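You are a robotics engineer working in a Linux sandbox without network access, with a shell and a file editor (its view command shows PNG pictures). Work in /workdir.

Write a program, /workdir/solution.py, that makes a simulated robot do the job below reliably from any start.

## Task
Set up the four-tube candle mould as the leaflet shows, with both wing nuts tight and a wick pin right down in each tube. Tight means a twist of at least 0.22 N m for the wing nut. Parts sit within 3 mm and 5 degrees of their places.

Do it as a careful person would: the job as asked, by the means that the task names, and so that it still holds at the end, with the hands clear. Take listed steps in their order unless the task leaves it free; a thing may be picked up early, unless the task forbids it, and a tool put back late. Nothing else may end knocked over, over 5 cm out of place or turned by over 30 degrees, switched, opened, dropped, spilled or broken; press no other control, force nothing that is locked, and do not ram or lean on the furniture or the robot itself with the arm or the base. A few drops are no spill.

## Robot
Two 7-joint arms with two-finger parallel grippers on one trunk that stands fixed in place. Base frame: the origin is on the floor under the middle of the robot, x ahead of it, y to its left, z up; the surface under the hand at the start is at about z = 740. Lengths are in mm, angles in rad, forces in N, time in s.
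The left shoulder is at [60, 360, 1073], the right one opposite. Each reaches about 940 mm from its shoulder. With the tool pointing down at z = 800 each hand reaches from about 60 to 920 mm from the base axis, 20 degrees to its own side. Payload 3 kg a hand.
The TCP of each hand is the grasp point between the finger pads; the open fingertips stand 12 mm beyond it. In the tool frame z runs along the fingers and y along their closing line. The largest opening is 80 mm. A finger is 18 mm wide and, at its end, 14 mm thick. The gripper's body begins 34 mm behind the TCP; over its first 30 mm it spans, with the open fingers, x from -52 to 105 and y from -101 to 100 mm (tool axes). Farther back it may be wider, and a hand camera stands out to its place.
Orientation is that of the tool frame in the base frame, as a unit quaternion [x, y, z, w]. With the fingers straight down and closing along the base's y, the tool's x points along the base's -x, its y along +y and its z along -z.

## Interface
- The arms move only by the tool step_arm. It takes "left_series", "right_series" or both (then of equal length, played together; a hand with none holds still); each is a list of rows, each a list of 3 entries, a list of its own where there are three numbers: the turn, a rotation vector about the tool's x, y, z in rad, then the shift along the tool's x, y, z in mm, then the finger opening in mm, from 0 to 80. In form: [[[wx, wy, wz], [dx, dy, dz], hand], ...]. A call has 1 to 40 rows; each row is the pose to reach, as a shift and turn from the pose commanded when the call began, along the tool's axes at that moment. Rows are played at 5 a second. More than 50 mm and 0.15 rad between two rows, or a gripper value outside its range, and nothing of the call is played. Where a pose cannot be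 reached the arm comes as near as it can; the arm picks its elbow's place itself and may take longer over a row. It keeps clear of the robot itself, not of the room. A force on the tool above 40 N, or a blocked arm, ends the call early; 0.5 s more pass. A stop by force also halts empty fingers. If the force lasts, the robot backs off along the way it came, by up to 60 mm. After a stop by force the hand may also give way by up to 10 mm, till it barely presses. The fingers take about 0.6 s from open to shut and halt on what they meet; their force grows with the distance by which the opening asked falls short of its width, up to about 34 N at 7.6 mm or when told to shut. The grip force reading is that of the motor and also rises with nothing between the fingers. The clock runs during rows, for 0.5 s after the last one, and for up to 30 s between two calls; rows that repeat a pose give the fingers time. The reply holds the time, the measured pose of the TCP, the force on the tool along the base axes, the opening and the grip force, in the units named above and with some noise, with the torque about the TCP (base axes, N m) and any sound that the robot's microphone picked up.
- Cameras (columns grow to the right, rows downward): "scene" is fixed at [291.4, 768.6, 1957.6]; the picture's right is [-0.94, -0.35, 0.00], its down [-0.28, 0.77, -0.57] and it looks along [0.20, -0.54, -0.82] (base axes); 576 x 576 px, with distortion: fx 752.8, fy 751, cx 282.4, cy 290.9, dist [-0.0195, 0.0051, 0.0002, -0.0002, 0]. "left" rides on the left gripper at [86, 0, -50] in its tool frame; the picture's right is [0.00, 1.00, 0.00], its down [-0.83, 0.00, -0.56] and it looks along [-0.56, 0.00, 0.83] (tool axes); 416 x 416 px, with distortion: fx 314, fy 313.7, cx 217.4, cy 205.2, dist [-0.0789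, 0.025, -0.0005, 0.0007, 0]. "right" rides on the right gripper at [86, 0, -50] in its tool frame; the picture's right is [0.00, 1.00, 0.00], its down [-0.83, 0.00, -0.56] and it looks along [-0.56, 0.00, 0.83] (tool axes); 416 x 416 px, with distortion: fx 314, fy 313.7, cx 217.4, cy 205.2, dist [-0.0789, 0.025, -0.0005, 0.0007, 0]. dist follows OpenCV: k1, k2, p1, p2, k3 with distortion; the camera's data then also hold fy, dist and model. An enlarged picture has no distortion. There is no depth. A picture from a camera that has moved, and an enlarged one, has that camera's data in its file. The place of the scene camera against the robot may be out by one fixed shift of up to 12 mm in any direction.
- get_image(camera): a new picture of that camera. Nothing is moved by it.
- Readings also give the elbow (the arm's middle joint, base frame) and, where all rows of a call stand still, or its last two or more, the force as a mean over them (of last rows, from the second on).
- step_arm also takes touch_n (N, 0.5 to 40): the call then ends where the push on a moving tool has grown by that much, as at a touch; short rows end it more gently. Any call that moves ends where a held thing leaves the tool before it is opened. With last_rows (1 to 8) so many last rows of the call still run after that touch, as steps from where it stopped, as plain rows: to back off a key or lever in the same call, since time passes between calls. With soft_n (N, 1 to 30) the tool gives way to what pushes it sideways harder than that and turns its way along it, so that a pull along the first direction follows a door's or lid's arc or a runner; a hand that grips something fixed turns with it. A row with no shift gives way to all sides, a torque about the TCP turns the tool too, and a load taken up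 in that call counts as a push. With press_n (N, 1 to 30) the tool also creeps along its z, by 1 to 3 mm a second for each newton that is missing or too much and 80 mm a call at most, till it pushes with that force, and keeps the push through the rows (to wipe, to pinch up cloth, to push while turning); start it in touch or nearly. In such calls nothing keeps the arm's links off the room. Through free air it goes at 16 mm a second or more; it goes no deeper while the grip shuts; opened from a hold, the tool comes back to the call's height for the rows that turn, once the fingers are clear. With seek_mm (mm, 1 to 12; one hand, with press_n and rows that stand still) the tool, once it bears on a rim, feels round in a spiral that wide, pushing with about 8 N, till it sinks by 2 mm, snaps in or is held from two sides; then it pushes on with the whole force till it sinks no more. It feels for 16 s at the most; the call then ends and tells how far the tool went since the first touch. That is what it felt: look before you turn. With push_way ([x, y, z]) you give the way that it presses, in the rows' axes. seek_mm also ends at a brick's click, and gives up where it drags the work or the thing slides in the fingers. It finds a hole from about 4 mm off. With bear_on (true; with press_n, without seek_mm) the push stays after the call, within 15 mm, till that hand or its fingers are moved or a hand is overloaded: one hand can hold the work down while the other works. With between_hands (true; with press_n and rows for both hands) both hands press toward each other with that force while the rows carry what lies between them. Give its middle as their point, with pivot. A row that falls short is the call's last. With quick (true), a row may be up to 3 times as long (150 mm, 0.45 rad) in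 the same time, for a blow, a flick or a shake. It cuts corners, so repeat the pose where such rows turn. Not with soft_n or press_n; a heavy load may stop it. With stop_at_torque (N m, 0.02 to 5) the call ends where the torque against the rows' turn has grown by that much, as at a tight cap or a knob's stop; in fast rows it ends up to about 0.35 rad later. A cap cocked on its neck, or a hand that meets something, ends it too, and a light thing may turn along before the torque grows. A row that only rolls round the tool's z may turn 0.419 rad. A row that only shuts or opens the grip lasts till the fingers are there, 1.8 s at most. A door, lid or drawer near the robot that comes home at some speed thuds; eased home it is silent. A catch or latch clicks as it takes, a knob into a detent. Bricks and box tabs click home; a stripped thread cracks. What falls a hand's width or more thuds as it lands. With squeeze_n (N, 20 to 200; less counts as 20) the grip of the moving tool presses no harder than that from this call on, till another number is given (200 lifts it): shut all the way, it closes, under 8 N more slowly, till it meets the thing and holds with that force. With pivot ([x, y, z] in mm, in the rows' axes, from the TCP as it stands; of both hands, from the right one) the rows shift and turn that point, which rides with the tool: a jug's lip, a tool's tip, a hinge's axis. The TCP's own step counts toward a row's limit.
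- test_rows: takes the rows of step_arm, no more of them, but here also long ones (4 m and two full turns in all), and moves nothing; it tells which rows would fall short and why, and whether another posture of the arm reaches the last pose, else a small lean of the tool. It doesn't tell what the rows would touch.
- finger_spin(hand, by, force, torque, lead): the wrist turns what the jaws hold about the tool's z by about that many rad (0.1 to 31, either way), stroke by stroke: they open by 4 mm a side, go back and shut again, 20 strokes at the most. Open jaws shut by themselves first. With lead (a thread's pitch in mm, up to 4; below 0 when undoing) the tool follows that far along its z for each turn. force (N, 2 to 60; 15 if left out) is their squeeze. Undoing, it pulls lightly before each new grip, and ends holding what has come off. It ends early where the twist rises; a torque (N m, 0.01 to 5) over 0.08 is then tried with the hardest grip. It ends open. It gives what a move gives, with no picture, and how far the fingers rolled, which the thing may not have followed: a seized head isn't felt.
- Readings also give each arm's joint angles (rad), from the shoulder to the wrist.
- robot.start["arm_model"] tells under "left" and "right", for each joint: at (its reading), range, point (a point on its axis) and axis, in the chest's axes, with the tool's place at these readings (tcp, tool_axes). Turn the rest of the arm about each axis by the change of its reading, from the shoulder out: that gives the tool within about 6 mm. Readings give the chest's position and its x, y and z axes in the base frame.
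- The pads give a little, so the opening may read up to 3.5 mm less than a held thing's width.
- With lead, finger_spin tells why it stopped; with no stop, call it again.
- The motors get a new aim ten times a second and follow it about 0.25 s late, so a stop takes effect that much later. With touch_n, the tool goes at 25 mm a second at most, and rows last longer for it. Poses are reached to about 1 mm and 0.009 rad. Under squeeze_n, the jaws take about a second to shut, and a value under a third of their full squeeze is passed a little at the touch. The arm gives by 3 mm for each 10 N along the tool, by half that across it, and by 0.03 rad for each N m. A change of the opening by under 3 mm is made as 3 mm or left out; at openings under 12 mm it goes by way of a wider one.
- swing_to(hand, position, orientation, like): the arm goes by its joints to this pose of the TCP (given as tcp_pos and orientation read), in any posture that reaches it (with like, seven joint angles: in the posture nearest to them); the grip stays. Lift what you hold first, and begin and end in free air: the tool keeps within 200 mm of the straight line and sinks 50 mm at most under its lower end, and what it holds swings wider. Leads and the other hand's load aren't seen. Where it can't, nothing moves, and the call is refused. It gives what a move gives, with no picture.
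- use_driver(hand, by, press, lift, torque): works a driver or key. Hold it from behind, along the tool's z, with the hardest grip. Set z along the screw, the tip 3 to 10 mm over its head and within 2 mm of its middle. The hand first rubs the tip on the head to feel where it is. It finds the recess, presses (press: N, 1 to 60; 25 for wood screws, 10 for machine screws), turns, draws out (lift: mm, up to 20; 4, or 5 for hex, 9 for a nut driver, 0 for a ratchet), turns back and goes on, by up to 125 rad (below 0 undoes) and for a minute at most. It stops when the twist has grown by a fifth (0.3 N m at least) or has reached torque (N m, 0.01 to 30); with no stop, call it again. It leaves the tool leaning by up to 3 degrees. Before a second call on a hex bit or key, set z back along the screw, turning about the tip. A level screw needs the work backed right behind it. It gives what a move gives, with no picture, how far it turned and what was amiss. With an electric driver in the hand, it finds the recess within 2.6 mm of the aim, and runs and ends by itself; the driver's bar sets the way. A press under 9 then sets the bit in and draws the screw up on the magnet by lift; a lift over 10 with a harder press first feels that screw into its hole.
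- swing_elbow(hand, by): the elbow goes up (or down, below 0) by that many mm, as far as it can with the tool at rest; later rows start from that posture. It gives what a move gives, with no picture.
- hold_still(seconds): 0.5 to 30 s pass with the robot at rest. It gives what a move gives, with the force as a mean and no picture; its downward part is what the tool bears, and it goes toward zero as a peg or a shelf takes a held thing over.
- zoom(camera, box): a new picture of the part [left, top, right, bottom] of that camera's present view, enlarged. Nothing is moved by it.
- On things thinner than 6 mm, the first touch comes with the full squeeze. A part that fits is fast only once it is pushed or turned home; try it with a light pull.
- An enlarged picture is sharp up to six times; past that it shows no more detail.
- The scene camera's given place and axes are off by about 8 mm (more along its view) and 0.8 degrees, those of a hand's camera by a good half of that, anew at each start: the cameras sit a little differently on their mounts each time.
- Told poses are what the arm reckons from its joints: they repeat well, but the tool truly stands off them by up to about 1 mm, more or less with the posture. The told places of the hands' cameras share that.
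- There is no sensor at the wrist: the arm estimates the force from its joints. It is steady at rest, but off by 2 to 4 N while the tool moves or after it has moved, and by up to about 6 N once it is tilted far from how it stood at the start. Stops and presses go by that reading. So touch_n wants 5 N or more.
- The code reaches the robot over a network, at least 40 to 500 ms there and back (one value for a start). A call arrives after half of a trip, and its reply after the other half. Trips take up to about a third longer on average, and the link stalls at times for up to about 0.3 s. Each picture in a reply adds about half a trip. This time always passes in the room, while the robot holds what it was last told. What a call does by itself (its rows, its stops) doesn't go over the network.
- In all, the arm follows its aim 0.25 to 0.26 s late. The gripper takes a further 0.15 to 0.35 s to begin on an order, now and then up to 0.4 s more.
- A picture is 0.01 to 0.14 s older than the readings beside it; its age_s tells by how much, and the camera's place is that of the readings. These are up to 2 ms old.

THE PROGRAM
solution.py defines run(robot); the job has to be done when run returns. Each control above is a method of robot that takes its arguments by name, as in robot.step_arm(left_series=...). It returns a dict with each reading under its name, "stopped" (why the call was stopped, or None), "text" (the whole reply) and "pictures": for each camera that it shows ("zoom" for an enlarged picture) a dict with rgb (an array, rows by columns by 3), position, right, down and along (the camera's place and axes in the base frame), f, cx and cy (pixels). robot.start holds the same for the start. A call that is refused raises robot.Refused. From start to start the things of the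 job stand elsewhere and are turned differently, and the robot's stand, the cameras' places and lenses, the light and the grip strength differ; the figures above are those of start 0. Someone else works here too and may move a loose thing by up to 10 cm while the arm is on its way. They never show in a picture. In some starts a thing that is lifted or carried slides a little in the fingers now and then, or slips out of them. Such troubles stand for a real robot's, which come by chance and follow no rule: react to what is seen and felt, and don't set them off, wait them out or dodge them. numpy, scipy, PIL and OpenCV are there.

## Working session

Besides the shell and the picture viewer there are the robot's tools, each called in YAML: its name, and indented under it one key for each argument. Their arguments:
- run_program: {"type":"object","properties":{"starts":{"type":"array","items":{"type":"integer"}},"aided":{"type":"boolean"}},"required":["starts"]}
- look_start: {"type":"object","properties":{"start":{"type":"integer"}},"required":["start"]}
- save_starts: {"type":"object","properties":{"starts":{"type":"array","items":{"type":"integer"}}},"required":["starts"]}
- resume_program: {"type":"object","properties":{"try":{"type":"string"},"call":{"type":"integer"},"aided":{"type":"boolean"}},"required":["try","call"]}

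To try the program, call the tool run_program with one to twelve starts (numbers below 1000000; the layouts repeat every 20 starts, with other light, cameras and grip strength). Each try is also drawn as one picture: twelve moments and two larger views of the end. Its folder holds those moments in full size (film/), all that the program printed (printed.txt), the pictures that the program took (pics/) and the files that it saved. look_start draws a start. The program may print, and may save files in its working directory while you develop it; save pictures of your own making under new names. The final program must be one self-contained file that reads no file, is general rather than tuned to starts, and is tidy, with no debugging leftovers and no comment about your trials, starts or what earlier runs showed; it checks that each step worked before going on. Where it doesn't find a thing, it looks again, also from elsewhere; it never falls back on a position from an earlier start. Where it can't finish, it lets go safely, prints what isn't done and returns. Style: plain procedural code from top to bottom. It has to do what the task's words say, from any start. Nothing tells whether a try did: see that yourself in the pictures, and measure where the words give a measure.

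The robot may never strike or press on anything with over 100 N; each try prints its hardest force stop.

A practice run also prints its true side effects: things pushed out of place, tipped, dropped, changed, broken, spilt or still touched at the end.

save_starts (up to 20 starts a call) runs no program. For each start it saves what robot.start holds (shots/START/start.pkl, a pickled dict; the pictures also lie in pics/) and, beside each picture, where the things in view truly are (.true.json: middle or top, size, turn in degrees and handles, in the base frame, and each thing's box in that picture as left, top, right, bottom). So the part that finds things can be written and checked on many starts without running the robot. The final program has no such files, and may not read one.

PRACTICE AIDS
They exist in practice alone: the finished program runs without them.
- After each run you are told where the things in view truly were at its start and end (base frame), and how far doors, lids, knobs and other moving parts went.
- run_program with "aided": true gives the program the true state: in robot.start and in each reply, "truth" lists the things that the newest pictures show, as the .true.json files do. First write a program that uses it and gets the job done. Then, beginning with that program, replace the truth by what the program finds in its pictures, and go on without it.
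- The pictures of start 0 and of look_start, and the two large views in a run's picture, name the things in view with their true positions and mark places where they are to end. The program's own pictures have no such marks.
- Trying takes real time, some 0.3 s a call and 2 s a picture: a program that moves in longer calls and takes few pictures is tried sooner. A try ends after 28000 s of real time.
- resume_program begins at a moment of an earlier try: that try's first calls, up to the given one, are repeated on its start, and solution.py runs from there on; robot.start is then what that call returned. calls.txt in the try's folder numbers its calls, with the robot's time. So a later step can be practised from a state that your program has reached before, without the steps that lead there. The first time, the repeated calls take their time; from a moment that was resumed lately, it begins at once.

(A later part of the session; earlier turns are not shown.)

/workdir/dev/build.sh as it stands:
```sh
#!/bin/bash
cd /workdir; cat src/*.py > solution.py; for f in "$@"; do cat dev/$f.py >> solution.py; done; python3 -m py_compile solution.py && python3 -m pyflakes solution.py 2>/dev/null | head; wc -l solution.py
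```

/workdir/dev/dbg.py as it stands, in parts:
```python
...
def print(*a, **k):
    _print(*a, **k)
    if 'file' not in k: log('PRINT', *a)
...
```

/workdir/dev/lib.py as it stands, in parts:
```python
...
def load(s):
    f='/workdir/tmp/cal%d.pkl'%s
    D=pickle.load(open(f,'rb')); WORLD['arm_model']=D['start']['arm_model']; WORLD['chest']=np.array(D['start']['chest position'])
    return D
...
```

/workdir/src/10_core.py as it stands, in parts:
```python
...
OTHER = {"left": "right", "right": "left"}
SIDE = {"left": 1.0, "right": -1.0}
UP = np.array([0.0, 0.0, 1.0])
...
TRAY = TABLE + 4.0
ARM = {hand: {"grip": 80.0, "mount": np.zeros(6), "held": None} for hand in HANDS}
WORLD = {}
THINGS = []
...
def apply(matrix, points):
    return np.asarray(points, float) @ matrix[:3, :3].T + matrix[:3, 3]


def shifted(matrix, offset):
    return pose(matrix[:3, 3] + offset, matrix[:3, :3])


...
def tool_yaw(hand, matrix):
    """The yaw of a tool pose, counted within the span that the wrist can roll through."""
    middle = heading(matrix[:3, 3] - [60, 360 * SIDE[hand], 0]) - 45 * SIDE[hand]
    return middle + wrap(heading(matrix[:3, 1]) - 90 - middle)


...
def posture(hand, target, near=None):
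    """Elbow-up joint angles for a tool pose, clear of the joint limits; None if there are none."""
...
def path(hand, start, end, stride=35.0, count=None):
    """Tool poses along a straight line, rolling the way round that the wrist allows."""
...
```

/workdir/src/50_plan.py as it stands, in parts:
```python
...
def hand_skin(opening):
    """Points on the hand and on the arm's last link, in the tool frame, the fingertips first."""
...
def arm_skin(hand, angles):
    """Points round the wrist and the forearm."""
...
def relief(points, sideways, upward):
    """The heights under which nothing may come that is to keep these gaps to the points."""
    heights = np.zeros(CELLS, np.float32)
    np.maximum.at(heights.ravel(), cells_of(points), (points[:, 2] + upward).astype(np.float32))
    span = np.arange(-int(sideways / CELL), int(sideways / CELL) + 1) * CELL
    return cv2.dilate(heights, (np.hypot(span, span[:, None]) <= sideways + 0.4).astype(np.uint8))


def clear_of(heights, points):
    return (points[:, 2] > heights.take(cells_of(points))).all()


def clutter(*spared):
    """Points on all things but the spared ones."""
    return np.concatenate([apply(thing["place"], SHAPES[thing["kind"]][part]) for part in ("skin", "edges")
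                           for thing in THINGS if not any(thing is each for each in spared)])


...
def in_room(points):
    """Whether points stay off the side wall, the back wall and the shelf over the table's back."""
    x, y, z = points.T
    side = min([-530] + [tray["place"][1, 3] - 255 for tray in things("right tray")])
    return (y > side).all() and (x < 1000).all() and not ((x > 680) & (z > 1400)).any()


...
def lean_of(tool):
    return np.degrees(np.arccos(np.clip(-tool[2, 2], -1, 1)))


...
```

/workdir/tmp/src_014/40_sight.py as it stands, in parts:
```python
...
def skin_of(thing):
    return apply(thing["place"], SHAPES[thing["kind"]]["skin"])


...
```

```bash
cd /workdir; cat src/20_calibrate.py src/30_parts.py src/40_sight.py
```

```text
# ---------------------------------------------------------------- where each camera sits on its hand

def in_sight(view, pixels):
    """Whether pixels lie in the picture and beside the fingers."""
    size = view["rgb"].shape[0]
    free = np.ones((size, size), np.uint8)
    for low, high in hand_boxes(view["opening"])[:4]:
        corners = np.stack(np.meshgrid(*np.array([low - 1.0, high + 1.0]).T), -1).reshape(-1, 3)
        outline = cv2.convexHull(project(view, apply(view["tool"], corners)).astype(np.int32))
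        cv2.fillConvexPoly(free, outline, 0)
    free[[0, 1, -2, -1]] = free[:, [0, 1, -2, -1]] = 0
    index = np.clip(np.rint(pixels), 0, size - 1).astype(int)
    return free[index[..., 1], index[..., 0]] > 0


def flattened(view, image, xs, ys, height):
    """An image as it would look from straight above if all lay at one height, and where it is seen."""
    points = np.stack(np.broadcast_arrays(xs[None, :], ys[:, None], height), -1)
    pixels = project(view, points).astype(np.float32)
    return cv2.remap(image, pixels[..., 0], pixels[..., 1], cv2.INTER_LINEAR), in_sight(view, pixels)


def follow_specks(views, middle, reach):
    """The pixels at which small features near the table show in each view; NaN where they do not."""
    xs, ys, half = middle[0] + np.arange(-280, 280), middle[1] + np.arange(-280, 280), 10
    maps, seen = [], []
    for view in views:
        grey, valid = flattened(view, np.sqrt(view["rgb"].mean(-1, dtype=np.float32)), xs, ys, TRAY)
        maps.append(cv2.GaussianBlur(grey, (0, 0), 1.0) - cv2.GaussianBlur(grey, (0, 0), 5.0))
        inner = cv2.erode(valid.astype(np.uint8), np.ones((25, 25), np.uint8))
        seen.append(inner * np.pad(np.ones((480, 480), np.uint8), 40))
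    tracks = []
    for column, row in cv2.goodFeaturesToTrack(np.clip(maps[0], -0.4, 0.4), 500, 0.02, 12, mask=seen[0],
                                               blockSize=7).reshape(-1, 2).astype(int):
        patch = maps[0][row - half:row + half + 1, column - half:column + half + 1]
        track = np.full((len(views), 2), np.nan)
        for k, view in enumerate(views):
            wide = half + reach
            match = cv2.matchTemplate(maps[k][row - wide:row + wide + 1, column - wide:column + wide + 1], patch,
                                      cv2.TM_CCOEFF_NORMED)
            _, best, _, (i, j) = cv2.minMaxLoc(match)
            if not seen[k][row, column] or best < 0.85 or min(i, j) == 0 or max(i, j) == 2 * reach:
                continue
            peak = match[j - 1:j + 2, i - 1:i + 2]
            skew = (peak[2, 2] + peak[0, 0] - peak[0, 2] - peak[2, 0]) / 4
            bend = np.array([[np.diff(peak[1], 2)[0], skew], [skew, np.diff(peak[:, 1], 2)[0]]])
            if np.linalg.eigvalsh(bend)[1] < -0.04:
                fine = np.linalg.solve(bend, [(peak[1, 0] - peak[1, 2]) / 2, (peak[0, 1] - peak[2, 1]) / 2])
                track[k] = project(view, [xs[column] + i - reach + fine[0], ys[row] + j - reach + fine[1], TRAY])
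        if np.isfinite(track[:, 0]).sum() >= 3:
            tracks.append(track)
    return np.array(tracks)


def speck_errors(mount, views, tracks):
    """How far, in pixels, the rays to each speck miss the point that lies nearest to them all."""
    views = [mounted(view, mount) for view in views]
    seen = np.isfinite(tracks[..., 0])
    ways = np.stack([rays(view, np.nan_to_num(tracks[:, k], nan=200.0)) for k, view in enumerate(views)], 1)
    across = (np.eye(3) - ways[..., None] * ways[..., None, :]) * seen[..., None, None]
    eyes = np.array([view["camera"][:3, 3] for view in views])
    points = np.linalg.solve(across.sum(1), np.einsum("ijkl,jl->ik", across, eyes)[..., None])[..., 0]
    return (np.stack([project(view, points) for view in views], 1) - tracks)[seen].ravel()


def calibrate(views, middle):
    """The camera's offset on its mount, from specks that several views share."""
    mount = np.zeros(6)
    for reach in (22, 5, 3):
        tracks = follow_specks([mounted(view, mount) for view in views], middle, reach)
        if len(tracks) < 12:
            raise Trouble("the hand's camera shows too little to tell how it is mounted")
        mount = least_squares(speck_errors, mount, loss="cauchy", f_scale=0.3, args=(views, tracks)).x
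    return mount


# ---------------------------------------------------------------- the shapes of the things

def lathe(profile, colour, x=0.0):
    """A turned piece: a polygon of (radius, height) round an upright axis. Colour None cuts it out."""
    return {"outline": np.array(profile, float), "colour": colour, "place": pose([x, 0, 0]), "span": None}


def rod(radius, low, high, colour, x=0.0):
    return lathe([(0, low), (radius, low), (radius, high), (0, high)], colour, x)


def plate(xs, ys, span, colour, corner=0.0):
    """A level rectangle with rounded corners, between two heights."""
    outline = []
    for k, (i, j) in enumerate(((1, 1), (0, 1), (0, 0), (1, 0))):
        angles = np.radians(90 * k + np.linspace(0, 90, 4 if corner else 1))
        centre = np.array([xs[i] + corner * (1 - 2 * i), ys[j] + corner * (1 - 2 * j)])
        outline += list(centre + corner * np.c_[np.cos(angles), np.sin(angles)])
    return {"outline": np.array(outline), "colour": colour, "place": np.eye(4), "span": span}


def fin(outline, thickness, colour):
    """An upright polygon of (x, height)."""
    return {"outline": np.array(outline, float), "colour": colour, "place": pose([0, 0, 0], turn([1, 0, 0], 90)),
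            "span": (-thickness / 2, thickness / 2)}


def within(outline, u, v):
    odd = np.zeros(np.shape(u), bool)
    for (u0, v0), (u1, v1) in zip(outline, np.roll(outline, -1, 0)):
        if v0 != v1:
            odd ^= ((v0 > v) != (v1 > v)) & (u < u0 + (v - v0) * (u1 - u0) / (v1 - v0))
    return odd


def solid_at(pieces, points):
    solid = np.zeros(points.shape[:-1], bool)
    for piece in pieces:
        x, y, z = np.moveaxis(apply(np.linalg.inv(piece["place"]), points), -1, 0)
        if piece["span"] is None:
            inside = within(piece["outline"], np.hypot(x, y), z)
        else:
            inside = within(piece["outline"], x, y) & (z > piece["span"][0]) & (z < piece["span"][1])
        solid = solid | inside if piece["colour"] else solid & ~inside
    return solid


def along_outline(outline, spacing):
    """Points along a polygon, and its direction at each."""
    points, ways = [], []
    for start, end in zip(outline, np.roll(outline, -1, 0)):
        count = int(np.ceil(np.linalg.norm(end - start) / spacing))
        points += [start + (end - start) * (k + 0.5) / count for k in range(count)]
        ways += [unit(end - start)] * count
    return np.array(points), np.array(ways)


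def ring(radius, height, spacing):
    count = max(int(2 * np.pi * radius / spacing), 10)
    angles = 2 * np.pi * np.arange(count) / count
    return (np.c_[radius * np.cos(angles), radius * np.sin(angles), np.full(count, height)],
            np.c_[-np.sin(angles), np.cos(angles), np.zeros(count)])


def piece_edges(piece, spacing, eye=None):
    """Points on a piece's edges with their directions; with an eye, also on its round sides' outlines."""
    outline, place = piece["outline"], piece["place"]
    if piece["span"] is None:
        curves = [ring(radius, height, spacing) for radius, height in outline if radius > 0]
        for (radius, low), (other, high) in zip(outline, np.roll(outline, -1, 0)):
            if eye is not None and piece["colour"] and radius == other > 0 and high > low:
                gaze = eye[:2] - place[:2, 3]
                heights = np.arange(low + spacing / 2, high, spacing)
                for side in (-1, 1):
                    angle = np.radians(heading(gaze)) + side * np.arccos(min(radius / (np.hypot(*gaze) + 1e-6), 1))
                    line = heights[:, None] * UP + radius * np.array([np.cos(angle), np.sin(angle), 0])
                    curves.append((line, 0 * line + UP))
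    else:
        points, ways = along_outline(outline, spacing)
        curves = [(np.c_[points, np.full(len(points), level)], np.c_[ways, np.zeros(len(ways))])
                  for level in piece["span"]]
    points, ways = (np.concatenate(column) for column in zip(*curves))
    return apply(place, points), ways @ place[:3, :3].T


def piece_skin(piece, spacing):
    """Points spread over a piece's surface."""
    rim, _ = along_outline(piece["outline"], spacing)
    if piece["span"] is None:
        points = [ring(radius, height, spacing)[0] for radius, height in rim if radius > 0]
    else:
        low, high = piece["span"]
        grid = np.stack(np.meshgrid(*(np.arange(a + spacing / 2, b, spacing) for a, b in zip(rim.min(0), rim.max(0)))), -1)
        face = grid[within(piece["outline"], grid[..., 0], grid[..., 1])]
        points = [np.c_[face, np.full(len(face), level)] for level in (low, high)]
        points += [np.c_[rim, np.full(len(rim), level)] for level in np.linspace(low, high, int((high - low) / spacing) + 2)]
    return apply(piece["place"], np.concatenate(points))


def shape(pieces, spacing):
    """A thing's pieces, with points on its surface, the colour at each, and a box round it."""
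    cuts = [dict(piece, colour="any") for piece in pieces if not piece["colour"]]
    skins = [(piece_skin(piece, 1.5 * spacing), piece["colour"]) for piece in pieces if piece["colour"]]
    skin = np.concatenate([points for points, _ in skins])
    colours = np.concatenate([[colour] * len(points) for points, colour in skins])
    kept = ~solid_at(cuts, skin - 0.01 * UP) & ~solid_at(cuts, skin + 0.01 * UP)
    edges = np.concatenate([piece_edges(piece, 1.5)[0] for piece in pieces])
    return {"pieces": pieces, "spacing": spacing, "skin": skin[kept], "colours": colours[kept], "edges": edges,
            "box": np.array([edges.min(0), edges.max(0)])}


SLOTS = (-78.0, -26.0, 26.0, 78.0)
STUDS = (-125.0, 125.0)
WING = np.array([(7.5, 2), (16, 5), (20.6, 12.7), (20.6, 20.4), (17, 23), (12.6, 20.6), (6.5, 12)])

SHAPES = {
    "frame": shape(
        [plate((-140, 140), (-42.5, 42.5), (0, 14), "green", 7)]
        + [lathe([(0, 6), (20.5, 6), (20.5, 12), (21.9, 14), (0, 14)], None, x) for x in SLOTS]
        + [lathe([(0, 14), (7, 14), (7, 128), (4, 128), (4, 161.8), (2.9, 162.8), (0, 162.8)], "any", x) for x in STUDS],
        3.0),
    "former": shape(
        [lathe([(1.9, 0), (20, 0), (20, 18), (14.65, 18), (14.65, 27), (12.85, 30), (11.8, 30), (1.9, 18)], "red")], 1.8),
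    "tube": shape([lathe([(14.95, 0), (17, 0), (17, 110), (14.95, 110)], "steel")], 2.0),
    "trough": shape(
        [plate((-138, 138), (-28, 28), (0, 9.2), "grey", 7), plate((-107, 107), (-28, 28), (9.2, 24.6), "grey"),
         plate((-104, 104), (-25, 25), (9.2, 24.6), None)]
        + [lathe([(0, 0), (17.4, 0), (17.4, 6), (14.4, 6), (14.4, 8), (15.4, 9.2), (0, 9.2)], None, x) for x in SLOTS]
        + [lathe([(0, 0), (4.8, 0), (4.8, 8), (5.8, 9.2), (0, 9.2)], None, x) for x in STUDS], 3.0),
    "spacer": shape([lathe([(5.6, 0), (9, 0), (9, 17), (5.6, 17), (4.5, 15.9), (4.5, 1.1)], "white")], 1.2),
    "nut": shape([lathe([(4.3, 0), (8, 0), (8, 12), (4.3, 12)], "brass"),
                  fin(WING, 3.8, "brass"), fin(WING * [-1, 1], 3.8, "brass")], 1.2),
    "pin": shape([lathe([(0, 3.4), (6.5, 3.4), (6.5, 29), (5, 31.5), (0, 31.5)], "dark"), rod(1.5, -121.5, -3.5, "any"),
                  plate((-18.8, 18.8), (-2.5, 2.5), (0, 3.4), "brass"),
                  fin([(-11, -3.5), (11, -3.5), (14, 0), (-14, 0)], 5, "brass")], 1.5),
    "block": shape([plate((-112.5, 112.5), (-23, 23), (0, 44), "wood", 4)], 4.0),
    "left tray": shape([plate((-150, 150), (-125, 125), (0, 12), "teal", 19),
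                        plate((-145, 145), (-120, 120), (4, 12), None, 14)], 4.0),
    "right tray": shape([plate((-160, 160), (-125, 125), (0, 12), "teal", 19),
                         plate((-155, 155), (-120, 120), (4, 12), None, 14)], 4.0),
    "leaflet": shape([dict(plate((0, 305), (-210, 210), (-1, 0), "white"), place=pose([0, 0, 4], turn([0, 1, 0], -60)))],
                     6.0),
}


# ---------------------------------------------------------------- seeing things

# Each colour's span of log(red / green), of log(blue / green) and of log(brightness / the picture's usual one).
COLOURS = {"red": ((0.45, 9), (-0.25, 9), (-9, 9)), "green": ((-0.36, -0.03), (-0.13, 0.11), (-9, 0.4)),
           "brass": ((0.0, 0.5), (-9, -0.36), (-9, 9)), "wood": ((0.04, 0.3), (-0.42, -0.12), (0.2, 9)),
           "dark": ((-0.2, 0.14), (0.0, 0.28), (-9, 0.0)), "white": ((-0.16, 0.12), (-0.1, 0.17), (0.3, 9)),
           "grey": ((-0.17, 0.11), (-0.05, 0.22), (-0.3, 9)), "teal": ((-9, -0.38), (-0.1, 9), (-9, 9)),
           "steel": ((-0.6, 0.2), (-0.08, 0.3), (-9, 9))}


def things(*kinds):
    return [thing for thing in THINGS if thing["kind"] in kinds]


def middle_of(thing):
    return apply(thing["place"], SHAPES[thing["kind"]]["box"].mean(0))


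def skin_of(thing):
    return apply(thing["place"], SHAPES[thing["kind"]]["skin"])


def carry_parts(thing):
    """The parts that sit in a thing, if it is the frame, moved along to where that is."""
    parts = [part for part in THINGS if "seat" in part and thing["kind"] == "frame"]
    for part in parts:
        part["place"] = thing["place"] @ part["seat"]
    return parts


def unhidden(points, eye, screens):
    """Which points an eye sees past the given things."""
    steps = np.r_[0.7:30:1.0, 30:220:2.5]
    ways, seen = unit(eye - points), np.ones(len(points), bool)
    for screen in screens:
        low, high = SHAPES[screen["kind"]]["box"]
        near = np.linalg.norm(np.cross(middle_of(screen) - points, ways), axis=1) < np.linalg.norm(high - low) / 2
        samples = apply(np.linalg.inv(screen["place"]), points[near, None] + ways[near, None] * steps[:, None])
        solid = ((samples > low) & (samples < high)).all(-1)
        solid[solid] = solid_at(SHAPES[screen["kind"]]["pieces"], samples[solid])
        seen[near] &= ~solid.any(1)
    return seen


def edges_of(thing, eye):
    """Points on a thing's edges and outline as an eye would have them, and the directions there."""
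    form, place = SHAPES[thing["kind"]], thing["place"]
    curves = [piece_edges(piece, form["spacing"], apply(np.linalg.inv(place), eye)) for piece in form["pieces"]]
    points, ways = (np.concatenate(column) for column in zip(*curves))
    return apply(place, points), ways @ place[:3, :3].T


def shown(view, thing, points):
    """Which of a thing's points a view shows; a view with a focus shows only what is near that."""
    seen = in_sight(view, project(view, points))
    if "focus" in view:
        seen &= np.linalg.norm(points - view["focus"], axis=1) < view["reach"]
    screens = [thing] + [other for other in THINGS if other is not thing]
    seen[seen] = unhidden(points[seen], view["camera"][:3, 3], screens)
    return seen


def edge_map(image, blur, power):
    """Edge strength at each pixel as a vector at twice the gradient's angle; power 1 levels all strong edges."""
    smooth = cv2.GaussianBlur(image.astype(np.float32), (0, 0), blur)
    gx, gy = cv2.Scharr(smooth, cv2.CV_32F, 1, 0), cv2.Scharr(smooth, cv2.CV_32F, 0, 1)
    xx, yy, xy = (gx * gx).sum(-1), (gy * gy).sum(-1), (gx * gy).sum(-1)
    grain = 4 * np.percentile(np.append((xx + yy)[xx + yy > 0], np.float32(1)), 35)
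    return np.stack([xx - yy, 2 * xy], -1) / grain / ((xx + yy) / grain + 1)[..., None] ** power


def edge_codes(ways):
    """What edge_map gives on an edge that runs along each of these flat directions."""
    x, y = np.moveaxis(unit(ways), -1, 0)
    return np.stack([y * y - x * x, -2 * x * y], -1)


def colour_map(view, colour):
    """How surely each pixel has a colour, from 0 to 1."""
    red, green, blue = np.moveaxis(np.log(cv2.GaussianBlur(view["rgb"].astype(np.float32), (0, 0), 0.7) + 4), -1, 0)
    light = np.logaddexp(np.logaddexp(red, green), blue)
    sureness = np.ones_like(red)
    for value, (low, high), soft in zip((red - green, blue - green, light - np.median(light)), COLOURS[colour],
                                        (0.06, 0.06, 0.2)):
        sureness *= np.clip(np.minimum(value - low, high - value) / soft + 0.5, 0, 1)
    return sureness


def look_up(image, pixels):
    """An image's values at rows of pixels."""
    return cv2.remap(image, pixels.astype(np.float32), None, cv2.INTER_LINEAR)


def outline_in(view, thing):
    """The points on a thing's edges that a view shows, with their pixels and edge codes."""
    curves = [edges_of(part, view["camera"][:3, 3]) for part in [thing] + carry_parts(thing)]
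    points, ways = (np.concatenate(column) for column in zip(*curves))
    seen = shown(view, thing, points)
    pixels = project(view, points[seen])
    return points[seen], pixels, edge_codes(project(view, points[seen] + 0.1 * ways[seen]) - pixels)


def nudge(step, pivot):
    """The motion by a shift in mm and a turn in degrees, both given in the frame of the pivot."""
    return pivot @ pose(step[:3], turn(step[3:], 1.0)) @ np.linalg.inv(pivot)


def fit(thing, views, slack, pivot=None):
    """Move a thing's place a little, till its edges lie on those in the pictures.

    slack is how far it is likely to be off along and round the pivot's axes, by default level ones at its middle.
    """
    random = np.random.default_rng(0)
    pivot = pose(skin_of(thing).mean(0)) if pivot is None else pivot
    slack, start = np.array(slack, float), thing["place"]
    mean = np.zeros(6)
    for share, runs in ((1.0, 2), (0.45, 3), (0.08, 1)):
        base, terms = mean, []
        for view in views:
            points, pixels, codes = outline_in(view, thing)
            if len(points) > 8:
                slopes = np.stack([project(view, apply(nudge(0.1 * step, pivot), points)) - pixels
                                   for step in np.eye(6)]) / 0.1
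                reach = share * np.sqrt(((slack[:, None, None] * slopes) ** 2).sum(0).mean())
                kept = slice(None, None, len(points) * len(views) // 1200 + 1)
                terms.append((edge_map(view["rgb"], np.clip(reach / 5, 0.9, 3.5), 0.85), pixels[kept], codes[kept],
                              slopes[:, kept]))
        if not terms:
            return

        def merit(trials):
            total = sum(np.einsum("tpc,pc->t", look_up(edges, pixels + np.tensordot(trials - base, slopes, 1)), codes)
                        for edges, pixels, codes, slopes in terms)
            return np.log(np.maximum(total, 1e-3)) - 0.004 * ((trials / (slack + 1e-9)) ** 2).sum(1)

        ends = [base]
        for _ in range(runs):
            mean, spread = base, np.diag(share * slack)
            for _ in range(7):
                trials = mean + random.normal(size=(250, 6)) @ spread
                best = trials[np.argsort(-merit(trials))[:20]]
                spread = np.linalg.qr((best - 0.5 * best[0] - 0.5 * best.mean(0)) / np.sqrt(20), mode="r")
                mean = 0.5 * best[0] + 0.5 * best.mean(0)
            ends.append(mean)
        mean = ends[np.argmax(merit(np.array(ends)))]
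        thing["place"] = nudge(mean, pivot) @ start


def support(thing, views):
    """How well the pictures bear out a thing's edges where it is thought to be, from 0 to 1."""
    values = [np.zeros(5)]
    for view in views:
        _, pixels, codes = outline_in(view, thing)
        if len(pixels):
            values.append((look_up(edge_map(view["rgb"], 0.9, 1.0), pixels[None])[0] * codes).sum(-1))
    return np.concatenate(values).mean()


def colour_share(thing, views):
    """How much of a thing's visible surface has its colour in the pictures."""
    colours, shares = SHAPES[thing["kind"]]["colours"], []
    for colour in set(colours) - {"any"}:
        skin = skin_of(thing)[colours == colour]
        skin, values = skin[::len(skin) // 200 + 1], [np.zeros(1)]
        for view in views:
            pixels = project(view, skin[shown(view, thing, skin)])
            if len(pixels):
                values.append(look_up(colour_map(view, colour), pixels[None])[0])
        shares.append(np.concatenate(values).mean())
    return np.mean(shares)
```

```bash
cd /workdir; cat src/45_search.py; cat dev/t_plan.py; cat layouts.txt | head -40; ls runs tmp | head -80
```

```text
# ---------------------------------------------------------------- finding things

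def rest(height, tip, yaws, slack, cue=(-999, 999)):
    """One way to lie on the table: the origin's height, the turn about x, the yaws to try, how far such a guess
    may be off, and between which of its own heights the thing is best told."""
    return {"place": pose([0, 0, height], turn([1, 0, 0], tip)), "yaws": yaws, "slack": slack, "cue": cue}


FLOOR = (TABLE + TRAY) / 2
ROUND, HALF, FULL = [0], range(0, 180, 3), range(0, 360, 15)
RESTS = {
    "frame": [rest(TABLE, 0, HALF, (2, 2, 0.5, 0, 0, 2), (0, 15))],
    "leaflet": [rest(TABLE, 0, range(-30, 31, 2), (3, 6, 0.5, 0, 0, 1.5), (0, 22))],
    "left tray": [rest(TABLE, 0, HALF, (2, 2, 0.3, 0, 0, 2))],
    "right tray": [rest(TABLE, 0, HALF, (2, 2, 0.3, 0, 0, 2))],
    "block": [rest(TRAY, 0, HALF, (2, 2, 1, 0, 0, 2))],
    "trough": [rest(FLOOR, 0, HALF, (2, 2, 2, 0, 0, 2))],
    "former": [rest(FLOOR, 0, ROUND, (2, 2, 2, 0, 0, 0)), rest(FLOOR + 20, 90, FULL, (2, 2, 2, 0, 0, 8)),
               rest(FLOOR + 30, 180, ROUND, (2, 2, 2, 0, 0, 0))],
    "tube": [rest(FLOOR, 0, ROUND, (2, 2, 2, 0, 0, 0)), rest(FLOOR + 17, 90, range(0, 180, 6), (3, 3, 2, 2, 2, 3))],
    "spacer": [rest(FLOOR, 0, ROUND, (2, 2, 2, 0, 0, 0)), rest(FLOOR + 9, 90, range(0, 180, 20), (2, 2, 2, 0, 0, 10))],
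    "nut": [rest(FLOOR, 0, range(0, 180, 15), (2, 2, 2, 0, 0, 8)), rest(FLOOR + 8, 90, FULL, (2, 2, 2, 6, 6, 8))],
    "pin": [rest(TRAY + 127.5, 0, range(0, 180, 15), (2, 2, 2, 1.5, 1.5, 8), (-5, 99)),
            rest(TABLE + 9, 90, range(0, 360, 10), (2, 2, 3, 7, 7, 5), (-50, 99)),
            rest(TABLE + 17, 90, range(0, 360, 10), (2, 2, 3, 7, 7, 5), (-50, 99))],
}


def table_map(views, middle, half):
    """A chart of a part of the table, whose layers are made from the views as they are needed."""
    xs, ys = (centre + np.arange(-reach, reach + 1.0, 2.0) for centre, reach in zip(middle, half))
    hidden = np.zeros((len(ys), len(xs)), bool)
    for leaflet in things("leaflet"):
        x, y, _ = np.moveaxis(apply(np.linalg.inv(leaflet["place"]), np.stack(np.broadcast_arrays(xs, ys[:, None], 0), -1)), -1, 0)
        hidden = (x > -5) & (np.abs(y) < 205)
    return {"views": views, "xs": xs, "ys": ys, "open": ~hidden, "layers": {}}


def layer(chart, height, colour):
    """What the views agree on at one height: a colour's sureness, or for None the edges."""
    if (height, colour) not in chart["layers"]:
        total, count = 0.0, 1.0
        for view in chart["views"]:
            image = colour_map(view, colour) if colour else view["rgb"]
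            flat, seen = flattened(view, cv2.GaussianBlur(image, (0, 0), 0.5), chart["xs"], chart["ys"], height)
            if seen.any():
                seen = cv2.erode(seen.astype(np.float32), np.ones((3, 3)))[..., None]
                total = total + seen * (flat[..., None] if colour else edge_map(flat, 0.6, 1.0))
                count = count + seen
        blank = np.zeros((len(chart["ys"]), len(chart["xs"]), 1 if colour else 2), np.float32)
        chart["layers"][height, colour] = blank + total / count
    return chart["layers"][height, colour]


def cues(kind, resting):
    """Marks by which a resting thing is told from above: colour, points, their weight and, on edges, directions."""
    thing, (low, high) = {"kind": kind, "place": resting["place"]}, resting["cue"]
    eye = middle_of(thing) + 600 * UP

    def plain(points):
        heights = apply(np.linalg.inv(thing["place"]), points)[:, 2]
        sights = sum(unhidden(points, eye + 120 * rot_z(yaw)[0], [thing]) for yaw in (45, 135, 225, 315))
        return (sights >= 3) & (heights >= low) & (heights <= high)

    points, ways = edges_of(thing, eye)
    kept = plain(points) & (np.abs(ways[:, 2]) < 0.7)
    marks = [(None, points[kept], 1 / kept.sum(), ways[kept])]
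    colours = set(SHAPES[kind]["colours"]) - {"any"}
    for colour in sorted(colours):
        points = skin_of(thing)[SHAPES[kind]["colours"] == colour]
        points = points[plain(points)]
        marks.append((colour, points, 1 / len(colours) / len(points), None))
    return marks


def hints(chart, kind, resting, count):
    """The places at which the chart looks most like a thing that rests in this way."""
    marks = cues(kind, resting)
    best = np.full((len(chart["ys"]), len(chart["xs"])), -9.0)
    best_yaw = np.zeros(best.shape)
    for yaw in resting["yaws"]:
        edges, colours = np.zeros((2,) + best.shape, np.float32)
        for colour, points, weight, ways in marks:
            cells = np.rint(points @ rot_z(yaw).T / [2, 2, 8 if colour else 4]).astype(int)
            values = np.ones((len(points), 1)) if colour else edge_codes((ways @ rot_z(yaw).T)[:, :2])
            half = np.abs(cells[:, :2]).max()
            for level in np.unique(cells[:, 2]):
                here = cells[:, 2] == level
                field = layer(chart, level * (8 if colour else 4), colour)
                for channel in range(values.shape[1]):
                    kernel = np.zeros((2 * half + 1, 2 * half + 1), np.float32)
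                    np.add.at(kernel, (cells[here, 1] + half, cells[here, 0] + half), weight * values[here, channel])
                    total = colours if colour else edges
                    total += cv2.filter2D(field[..., channel], -1, kernel, borderType=cv2.BORDER_CONSTANT)
        score = edges * colours * chart["open"]
        best_yaw[score > best] = yaw
        best = np.maximum(best, score)
    rows, columns = np.nonzero(best == cv2.dilate(best, np.ones((11, 11))))
    order = np.argsort(-best[rows, columns])[:count]
    return [(best[row, column], pose([chart["xs"][column], chart["ys"][row], 0], rot_z(best_yaw[row, column])) @ resting["place"])
            for row, column in zip(rows[order], columns[order])]


def best_views(views, thing, count):
    """Those views that show most of a thing, and from nearest."""
    points = skin_of(thing)[::20]
    worth = [in_sight(view, project(view, points)).mean() / np.linalg.norm(view["camera"][:3, 3] - points.mean(0))
             for view in views]
    return [views[k] for k in np.argsort(worth)[::-1][:count] if worth[k] > 0]


def overlap(thing, other):
    """Whether two things would take up the same room."""
    points = apply(np.linalg.inv(other["place"]), skin_of(thing)[::3])
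    low, high = SHAPES[other["kind"]]["box"]
    if thing["kind"] == other["kind"]:
        return np.linalg.norm(skin_of(thing).mean(0) - skin_of(other).mean(0)) < 0.8 * (high - low).min() + 6
    points = points[((points > low) & (points < high)).all(1)]
    sunk = solid_at(SHAPES[other["kind"]]["pieces"], points + 2.5 * UP)
    return sunk.sum() > 0.02 * len(SHAPES[thing["kind"]]["skin"])


def depth_of(thing):
    """How far a thing, leaving aside a pin's thin rod, would reach into the table or tray under it."""
    points = skin_of(thing)[SHAPES[thing["kind"]]["colours"] != "any"]
    return floor_at(points.mean(0)) - points[:, 2].min()


def search(chart, kind, count):
    """Add up to so many things of a kind that the chart shows to the known ones, and return them."""
    likely, chosen = [], []
    for resting in RESTS[kind]:
        for hint, place in hints(chart, kind, resting, count + 3):
            thing = {"kind": kind, "place": place, "slack": resting["slack"]}
            views = best_views(chart["views"], thing, 5)
            fit(thing, views, resting["slack"])
            edges, sunk = support(thing, views), depth_of(thing)
            if kind in HOLDS and abs(sunk) < 4:
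                thing["place"] = shifted(thing["place"], sunk * UP)
            possible = kind not in HOLDS or sunk < 5 and not any(
                overlap(thing, other) for other in THINGS if (kind, other["kind"]) != ("pin", "block"))
            if possible and edges > 0.4 and colour_share(thing, views) > 0.24:
                likely.append((hint * edges, edges, thing))
        chosen = []
        for _, edges, thing in sorted(likely, key=lambda entry: -entry[0]):
            if len(chosen) < count and not any(overlap(thing, other) for _, other in chosen):
                chosen.append((edges, thing))
        if len(chosen) == count and min(edges for edges, _ in chosen) > 0.53:
            break
    THINGS.extend(thing for _, thing in chosen)
    return [thing for _, thing in chosen]
import sys; sys.path.insert(0,'dev')
from lib import *
from multiprocessing import Pool
cv2.setNumThreads(1)
def sethand(h,T):
    ARM[h].update(pose=T,angles=posture(h,T))
    if ARM[h]['held']: ARM[h]['held']['place']=T@ARM[h]['hold']
def do(P,up):
    th=P['thing']; h=P['hand']; T0=P['tool']; hold=np.linalg.inv(T0)@th['place']; T1=P['goal']@np.linalg.inv(hold); sethand(OTHER[h],PARK[OTHER[h]])
    txt='%s%s%.1f/%d%s'%(th['kind'][:2],h[0].upper(),P['cost'],lean_of(T0),'s'*P['slanted'])
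    if isinstance(P['width'],int): txt+='P%d'%P['width']
    if not upright(th): txt+='>%d^%d'%(lean_of(T1),np.degrees(np.arccos(P['goal'][2,2]*.99999)))
    way=way_out(T0,P['slanted']); rise=rise_over(th,T0,way); back=max(RUN_IN*P['slanted'],rise+20)
    if route(h,shifted(T0,back*way)) is None: txt+='(R0)'
    lift=70 if th['kind']=='pin' and upright(th) else back-15
    ARM[h].update(held=th,hold=hold); sethand(h,shifted(T0,4*UP+lift*way))
    if th['kind']=='nut' and P['seat'] is not None:
        try: _,st=best_sweep([h],th,P["seat"],np.linalg.inv(hold),165); T1=mould()@st@np.linalg.inv(hold)
        except Trouble: txt+='(SWEEP)'
    if route(h,shifted(T1,up*UP)) is None: txt+='(R1)'; pickle.dump(dict(ARM=ARM,WORLD=WORLD,THINGS=THINGS,hand=h,target=shifted(T1,up*UP)),open('tmp/noroute%d.pkl'%S[0],'wb'))
    sethand(h,T1); ARM[h]['held']=None; sethand(h,shifted(T1,50*UP)); th['moves']=th.get('moves',0)+1
    return txt
S=[0]
def one(s):
    S[0]=s
    D=load(s); THINGS[:]=pickle.load(open('tmp/things%d.pkl'%s,'rb')); o=[]; t0=time.time()
    for t in things('pin'):
        if abs(depth_of(t))<4: t['place']=shifted(t['place'],depth_of(t)*UP)
    for h in HANDS: ARM[h]['held']=None; sethand(h,PARK[h])
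    steps=[('former',x) for x in (-78,78,-26,26)]+[('tube',x) for x in (-78,78,-26,26)]+[('trough',0)]+[(k,x) for k in ('spacer','nut') for x in STUDS]+[('pin',x) for x in SLOTS]
    for kind,x in steps:
        if len(sys.argv)>2 and kind not in sys.argv[2]:
            th=[t for t in things(kind) if 'seat' not in t][0]; th['seat']=seat_of(kind,x); th['place']=mould()@th['seat']; continue
        for k in range(8):
            try: P=next_move(kind,x)
            except Trouble:
                pickle.dump(THINGS,open('tmp/stuck%d%s.pkl'%(s,kind),'wb'))
                o.append(kind+'NONE'); th=[t for t in things(kind) if 'seat' not in t][0]; th['seat']=seat_of(kind,x); th['place']=mould()@th['seat']; break
            th=P['thing']; tube=th['kind']=='pin' and P['goal'][2,2]>.8
            if P['seat'] is not None:
                tx=do(P,SEATS[kind][1]+32); th['seat']=P['seat']; th['place']=mould()@th['seat']
                if P['cost']>8 or '(' in tx or kind=='nut': o.append(tx)
                if kind=='nut':
                    try: best_sweep(HANDS,th,th['seat'],FLAT_GRIP,210)
                    except Trouble: o.append('(RATCHET)')
                break
            o.append('~'+do(P,32+122*tube)); g=P['goal']; th['place']=g
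            if g[2,2]>0.8: th['place']=pose([*g[:2,3],TABLE+137.2 if tube else floor_at(g[:3,3])],rot_z(heading(g[:3,0])))
        else: o.append(kind+'LOOP')
    print(s,'%.0fs'%(time.time()-t0),' '.join(o),flush=True)
if __name__=='__main__':
    with Pool(2) as p: p.map(one,eval(sys.argv[1]),1)
=== start 0 [554.3, 299.8, 1000.7] [580.4, -225.0, 1012.7] [-0.1, -0.1, 1072.8] cam [ 291.4  768.6 1957.6] 753
   mould frame [576, 27, 821] [280.0, 85.0, 163.0] yaw -157.0 tilt 0 [740.0, 903.0] 
   mould tube [567, 380, 799] [34.0, 34.0, 110.0] yaw -89.0 tilt 0 [744.0, 854.0] 
   mould tube [569, 295, 799] [34.0, 34.0, 110.0] yaw -89.0 tilt 0 [744.0, 854.0] 
   mould tube [655, 418, 799] [34.0, 34.0, 110.0] yaw -22.0 tilt 0 [744.0, 854.0] 
   mould tube [659, 321, 799] [34.0, 34.0, 110.0] yaw 61.0 tilt 0 [744.0, 854.0] 
   pouring trough [555, -210, 756] [276.0, 56.0, 25.0] yaw 1.0 tilt 0 [744.0, 769.0] 
   spacer [592, -303, 752] [18.0, 18.0, 17.0] yaw -43.0 tilt 0 [744.0, 761.0] 
   spacer [676, -296, 752] [18.0, 18.0, 17.0] yaw 17.0 tilt 0 [744.0, 761.0] 
   tip former [427, 377, 759] [40.0, 40.0, 30.0] yaw -89.0 tilt 0 [744.0, 774.0] 
   tip former [429, 292, 759] [40.0, 40.0, 30.0] yaw -89.0 tilt 0 [744.0, 774.0] 
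   tip former [509, 376, 759] [40.0, 40.0, 30.0] yaw -62.0 tilt 0 [744.0, 774.0] 
   tip former [514, 305, 759] [40.0, 40.0, 30.0] yaw -4.0 tilt 0 [744.0, 774.0] 
   wick pin [500, -358, 826] [38.0, 13.0, 153.0] yaw -89.0 tilt 1 [749.0, 903.0] 
   wick pin [552, -357, 826] [38.0, 13.0, 153.0] yaw -89.0 tilt 1 [749.0, 903.0] 
   wick pin [603, -355, 826] [38.0, 13.0, 153.0] yaw -89.0 tilt 1 [749.0, 903.0] 
   wick pin [782, -234, 744] [38.0, 13.0, 153.0] yaw 38.0 tilt 88 [735.0, 754.0] 
=== start 1 [498.9, 259.6, 1026.6] [612.8, -202.5, 1016.6] [0.1, -0.1, 1073.1] cam [ 277.   295.5 1832.9] 528
   mould frame [603, 121, 821] [280.0, 85.0, 163.0] yaw 32.0 tilt 0 [740.0, 903.0] 
   mould tube [565, 405, 799] [34.0, 34.0, 110.0] yaw -137.0 tilt 0 [744.0, 854.0] 
   mould tube [569, 345, 799] [34.0, 34.0, 110.0] yaw -88.0 tilt 0 [744.0, 854.0] 
   mould tube [635, 433, 799] [34.0, 34.0, 110.0] yaw -88.0 tilt 0 [744.0, 854.0] 
   mould tube [639, 348, 799] [34.0, 34.0, 110.0] yaw -88.0 tilt 0 [744.0, 854.0] 
   pouring trough [556, -159, 756] [276.0, 56.0, 25.0] yaw 1.0 tilt 0 [744.0, 769.0] 
   spacer [578, -218, 752] [18.0, 18.0, 17.0] yaw 127.0 tilt 0 [744.0, 761.0] 
   spacer [625, -223, 752] [18.0, 18.0, 17.0] yaw 111.0 tilt 0 [744.0, 761.0] 
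   tip former [425, 425, 759] [40.0, 40.0, 30.0] yaw -88.0 tilt 0 [744.0, 774.0] 
   tip former [427, 299, 759] [40.0, 40.0, 30.0] yaw -109.0 tilt 0 [744.0, 774.0] 
   tip former [496, 483, 759] [40.0, 40.0, 30.0] yaw 69.0 tilt 0 [744.0, 774.0] 
   tip former [723, 425, 755] [40.0, 40.0, 30.0] yaw -159.0 tilt 0 [740.0, 770.0] 
   wick pin [500, -305, 826] [38.0, 13.0, 153.0] yaw -89.0 tilt 1 [749.0, 903.0] 
   wick pin [552, -305, 826] [38.0, 13.0, 153.0] yaw -89.0 tilt 1 [749.0, 903.0] 
   wick pin [604, -303, 826] [38.0, 13.0, 153.0] yaw -89.0 tilt 1 [749.0, 903.0] 
   wick pin [697, -309, 767] [38.0, 13.0, 153.0] yaw -8.0 tilt 106 [737.0, 797.0] 
=== start 2 [513.4, 164.3, 1036.1] [546.7, -253.2, 1074.0] [-0.1, 0.1, 1073.1] cam [  21.1 -115.7 1817.1] 596
   mould frame [475, 0, 821] [280.0, 85.0, 163.0] yaw 174.0 tilt 0 [740.0, 903.0] 
   mould tube [471, 312, 799] [34.0, 34.0, 110.0] yaw -68.0 tilt 0 [744.0, 854.0] 
   mould tube [489, 225, 799] [34.0, 34.0, 110.0] yaw -79.0 tilt 0 [744.0, 854.0] 
   mould tube [553, 325, 799] [34.0, 34.0, 110.0] yaw -90.0 tilt 0 [744.0, 854.0] 
   mould tube [553, 240, 799] [34.0, 34.0, 110.0] yaw -90.0 tilt 0 [744.0, 854.0] 
runs:
002_start1
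003_start10
004_start4
005_start4
006_start0
006_start1
006_start2
006_start3
006_start4
006_start5
006_start6
006_start7
006_start8
006_start9
007_start10
007_start11
007_start12
007_start13
007_start14
007_start15
007_start16
007_start17
007_start18
007_start19
008_start8
009_start0
009_start4
009_start9
010_start0
010_start4
010_start5
010_start9
011_start0
012_start0
013_start0
014_start0
015_start0
015_start16
016_start0

tmp:
a.png
b.png
cal0.pkl
cal1.pkl
cal10.pkl
cal11.pkl
cal12.pkl
cal13.pkl
cal14.pkl
cal15.pkl
cal16.pkl
cal17.pkl
cal18.pkl
cal19.pkl
cal2.pkl
cal3.pkl
cal4.pkl
cal5.pkl
cal6.pkl
cal7.pkl
cal8.pkl
cal9.pkl
found0.pkl
found1.pkl
found10.pkl
found11.pkl
found12.pkl
found13.pkl
found14.pkl
found15.pkl
found16.pkl
found17.pkl
found18.pkl
found19.pkl
found2.pkl
found3.pkl
found4.pkl
found5.pkl
```

```bash
cd /workdir; cat dev/lib.py | head -40; cat > dev/why_route.py <<'E'
import sys; sys.path.insert(0,'dev')
from lib import *
S=pickle.load(open(sys.argv[1],'rb')); ARM.update(S['ARM']); WORLD.update(S['WORLD']); THINGS[:]=S['THINGS']; hand=S['hand']; target=S['target']
start, held = ARM[hand]["pose"], ARM[hand]["held"]
print(hand,'start',start[:3,3],'lean %.0f yaw %.0f'%(lean_of(start),tool_yaw(hand,start)),start[:3,2],'target',target[:3,3],'lean %.0f yaw %.0f'%(lean_of(target),tool_yaw(hand,target)),target[:3,2], ARM[hand]['angles'])
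skin = np.concatenate([hand_skin(60)] + ([apply(np.linalg.inv(start), skin_of(held))] if held else []))
points = np.concatenate([clutter(held), apply(ARM[OTHER[hand]]["pose"], hand_skin(80))])
heights=relief(points,10,10)
for detour in (False,True):
  for level in np.arange(min(start[2, 3], target[2, 3]), 1200, 20):
    corners = [shifted(tool, max(level - tool[2, 3], 0) * UP) for tool in (start, target)]
    if detour:
        middle = path(hand, *corners, count=2)[0]
        middle[:2, 3] = 470, 0.5 * middle[1, 3] + 100 * SIDE[hand]
        corners.insert(1, middle)
    poses = corners[:1] + [tool for pair in zip(corners, corners[1:]) for tool in path(hand, *pair, 14)]
    o=''; angles=ARM[hand]['angles']
    for tool in poses:
        p=apply(tool,skin)
        c='.'
        if not clear_of(heights,p): c='c'
        elif not in_room(p): c='r'
        elif p[:,2].min()<=TRAY+12: c='f'
        else:
            a=posture(hand,tool,angles)
            if a is None: c='K' if posture(hand,tool) is None else 'k'
            else:
                angles=a
                if not clear_of(heights,arm_skin(hand,a)): c='a'
                elif not in_room(arm_skin(hand,a)): c='R'
        o+=c
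    print(int(detour),'%.0f'%level,o)
E
export OMP_NUM_THREADS=1 OPENBLAS_NUM_THREADS=1; dev/build.sh; for s in 1 12 15; do python3 dev/why_route.py tmp/noroute$s.pkl; done
```

```text
import sys,glob,pickle,time
import numpy as np,cv2
np.set_printoptions(precision=2,suppress=True,linewidth=200)
for _f in sorted(glob.glob('/workdir/src/*.py')): exec(compile(open(_f).read(),_f,'exec'))
def load(s):
    f='/workdir/tmp/cal%d.pkl'%s
    D=pickle.load(open(f,'rb')); WORLD['arm_model']=D['start']['arm_model']; WORLD['chest']=np.array(D['start']['chest position'])
    return D
def tile(ims,cols,out='/workdir/tmp/a.png',scale=1):
    if scale!=1: ims=[cv2.resize(np.ascontiguousarray(i),None,fx=scale,fy=scale,interpolation=cv2.INTER_AREA if scale<1 else cv2.INTER_CUBIC) for i in ims]
    h=max(i.shape[0] for i in ims); w=max(i.shape[1] for i in ims); rows=(len(ims)+cols-1)//cols
    M=np.zeros((h*rows,w*cols,3),np.uint8)
    for j,i in enumerate(ims):
        if i.ndim==2: i=np.dstack([i]*3)
        M[(j//cols)*h:(j//cols)*h+i.shape[0],(j%cols)*w:(j%cols)*w+i.shape[1]]=i
    cv2.imwrite(out,M[...,::-1])
from scipy.ndimage import map_coordinates,maximum_filter
from scipy.optimize import minimize
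def _escore(v,P,T,s=0.8):
    u=project(v,P); t=unit(project(v,P+T*0.1)-u); n=t[...,::-1]*[1,-1]
    if ('g',s) not in v: v['g',s]=cv2.GaussianBlur(v['rgb'].astype(np.float32),(0,0),s)
    im=v['g',s]; S=lambda u:np.stack([map_coordinates(im[...,k],[u[...,1],u[...,0]],order=1,mode='nearest') for k in range(3)],-1)
    return np.sqrt(np.linalg.norm(S(u+n*.7)-S(u-n*.7),axis=-1)+1)*((u>1)&(u<414)).all(-1)
def circ(x,y,z,r,n=90):
    a=np.arange(n)*2*np.pi/n
    return np.c_[x+r*np.cos(a),y+r*np.sin(a),z+0*a],np.c_[-np.sin(a),np.cos(a),0*a]
def fitc(cs,p0,ss=(3,0.8)):
    p=np.array(p0,float)
    for s in ss:
        f=lambda p:-sum(_escore(c,*circ(*p),s).mean() for c in cs)
        p=minimize(f,p,method='Nelder-Mead',options=dict(initial_simplex=p+np.r_[np.zeros((1,4)),np.eye(4)*0.3],xatol=.01)).x
    return p,-f(p)/len(cs)
def scanrz(cs,x,y,rs,zs,k=6):
    M=np.array([[np.mean([_escore(c,*circ(x,y,z,r,60)).mean() for c in cs]) for r in rs] for z in zs])
    I=np.argwhere(M==maximum_filter(M,5)); I=sorted(I,key=lambda i:-M[tuple(i)])[:k]
    for i,j in I: print('   z %.2f r %.2f score %.2f'%(zs[i],rs[j],M[i,j]))
def tri(cs,us):
    A=np.zeros((3,3));b=np.zeros(3)
    for c,u in zip(cs,us):
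        d=rays(c,u)[0]; M=np.eye(3)-np.outer(d,d); A+=M; b+=M@c['camera'][:3,3]
1650 solution.py
right start [ 553.83 -304.17  976.82] lean 8 yaw 1 [ 0.13  0.03 -0.99] target [ 671.41  163.89 1062.71] lean 6 yaw 32 [ 0.09  0.06 -0.99] [ 0.11 -0.07  0.    2.46  0.03  0.62  0.06]
0 977 ................................cc..K
0 997 ...............................c...K
0 1017 ...................................K
0 1037 ...................................K
0 1057 ...................................K
0 1077 ...................................K
0 1097 ..................................KK
0 1117 .............................rrrrrrr
0 1137 ............................rrrrrrrr
0 1157 ............................rrrrrrrr
0 1177 ...........................rrrrrrrrr
0 1197 ...........................rrrrrrrrr
1 977 .................................ccc....K
1 997 .................................cc.....K
1 1017 ........................................K
1 1037 ........................................K
1 1057 ........................................K
1 1077 ........................................K
1 1097 ........................................K
1 1117 .....................................rrrr
1 1137 .....................................rrrr
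1 1157 .....................................rrrr
1 1177 .....................................rrrr
1 1197 .....................................rrrr
right start [ 596.22 -304.71  978.04] lean 22 yaw -1 [-0.37  0.02 -0.93] target [ 721.34  177.28 1063.64] lean 21 yaw 187 [ 0.36  0.04 -0.93] [0.08 0.29 0.   1.89 0.05 1.34 0.08]
0 978 .....................................K
0 998 ....................................K
0 1018 ....................................K
0 1038 ....................................K
0 1058 ....................................K
0 1078 ...................................KK
0 1098 ...................................KK
0 1118 rrrrrrrrrrrrrrrrrrrrrrrr..........KKK
0 1138 rrrrrrrrrrrrrrrrrrrrrrrrr.......KKKKr
0 1158 rrrrrrrrrrrrrrrrrrrrrrrrrrr....KKKrrr
0 1178 rrrrrrrrrrrrrrrrrrrrrrrrrrrrrrrrrrrrr
0 1198 rrrrrrrrrrrrrrrrrrrrrrrrrrrrrrrrrrrrr
1 978 .............................................K
1 998 .............................................K
1 1018 .............................................K
1 1038 .............................................K
1 1058 .............................................K
1 1078 .............................................K
1 1098 ............................................KK
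1 1118 rrr.........................................KK
1 1138 rrrrrrrr...................................KKr
1 1158 rrrrrrrr..................................KKrr
1 1178 rrrrrrrr..................................KKrr
1 1198 rrrrrrrr.................................KKrrr
right start [ 379.08 -270.    834.85] lean 17 yaw -0 [ 0.29  0.   -0.96] target [ 509.8   -29.25 1065.43] lean 73 yaw 61 [-0.47 -0.84 -0.29] [-0.14  0.04  0.16  2.81 -1.87  0.01  1.89]
0 835 ...........ccccccccccc....k
0 855 ...........cccccccccc.....
0 875 ..........cccccccccc.....
0 895 ..........ccccccccc......
0 915 RRRRRR....cccccccc......
0 935 RRRRRRR...ccccccc......
0 955 RRRRRRR....ccccc.......
0 975 RRRRRRR...............
0 995 RRRRRR................
0 1015 RRRRRRR...............
0 1035 RRRRRRR...............
0 1055 RRRRRRR...............
0 1075 RRRRRRR...............
0 1095 RRRRRRR..............K
0 1115 RRRRRRRR.............K
0 1135 RRRRRRRR.............K
0 1155 RRRRRRRR............KK
0 1175 RRRRRRRR............KK
0 1195 RRRRRRRR...........KKK
1 835 ...........cccccccccccc....k
1 855 ...........cccccccccccc.....
1 875 ..........cccccccccc......
1 895 ..........cccccccccc......
1 915 RRRRRR....cccccccc.......
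1 935 RRRRRRR.....ccccc.......
1 955 RRRRRR......cccc........
1 975 RRRRRRR.................
1 995 RRRRRRR.................
1 1015 RRRRRRR................
1 1035 RRRRRRR................
1 1055 RRRRRRR................
1 1075 RRRRRRR................
1 1095 RRRRRRRR..............K
1 1115 RRRRRRRR..............K
1 1135 RRRRRRRR..............K
1 1155 RRRRRRRR.............KK
1 1175 RRRRRRRR.............KK
1 1195 RRRRRRRR......rrr...KKK
```

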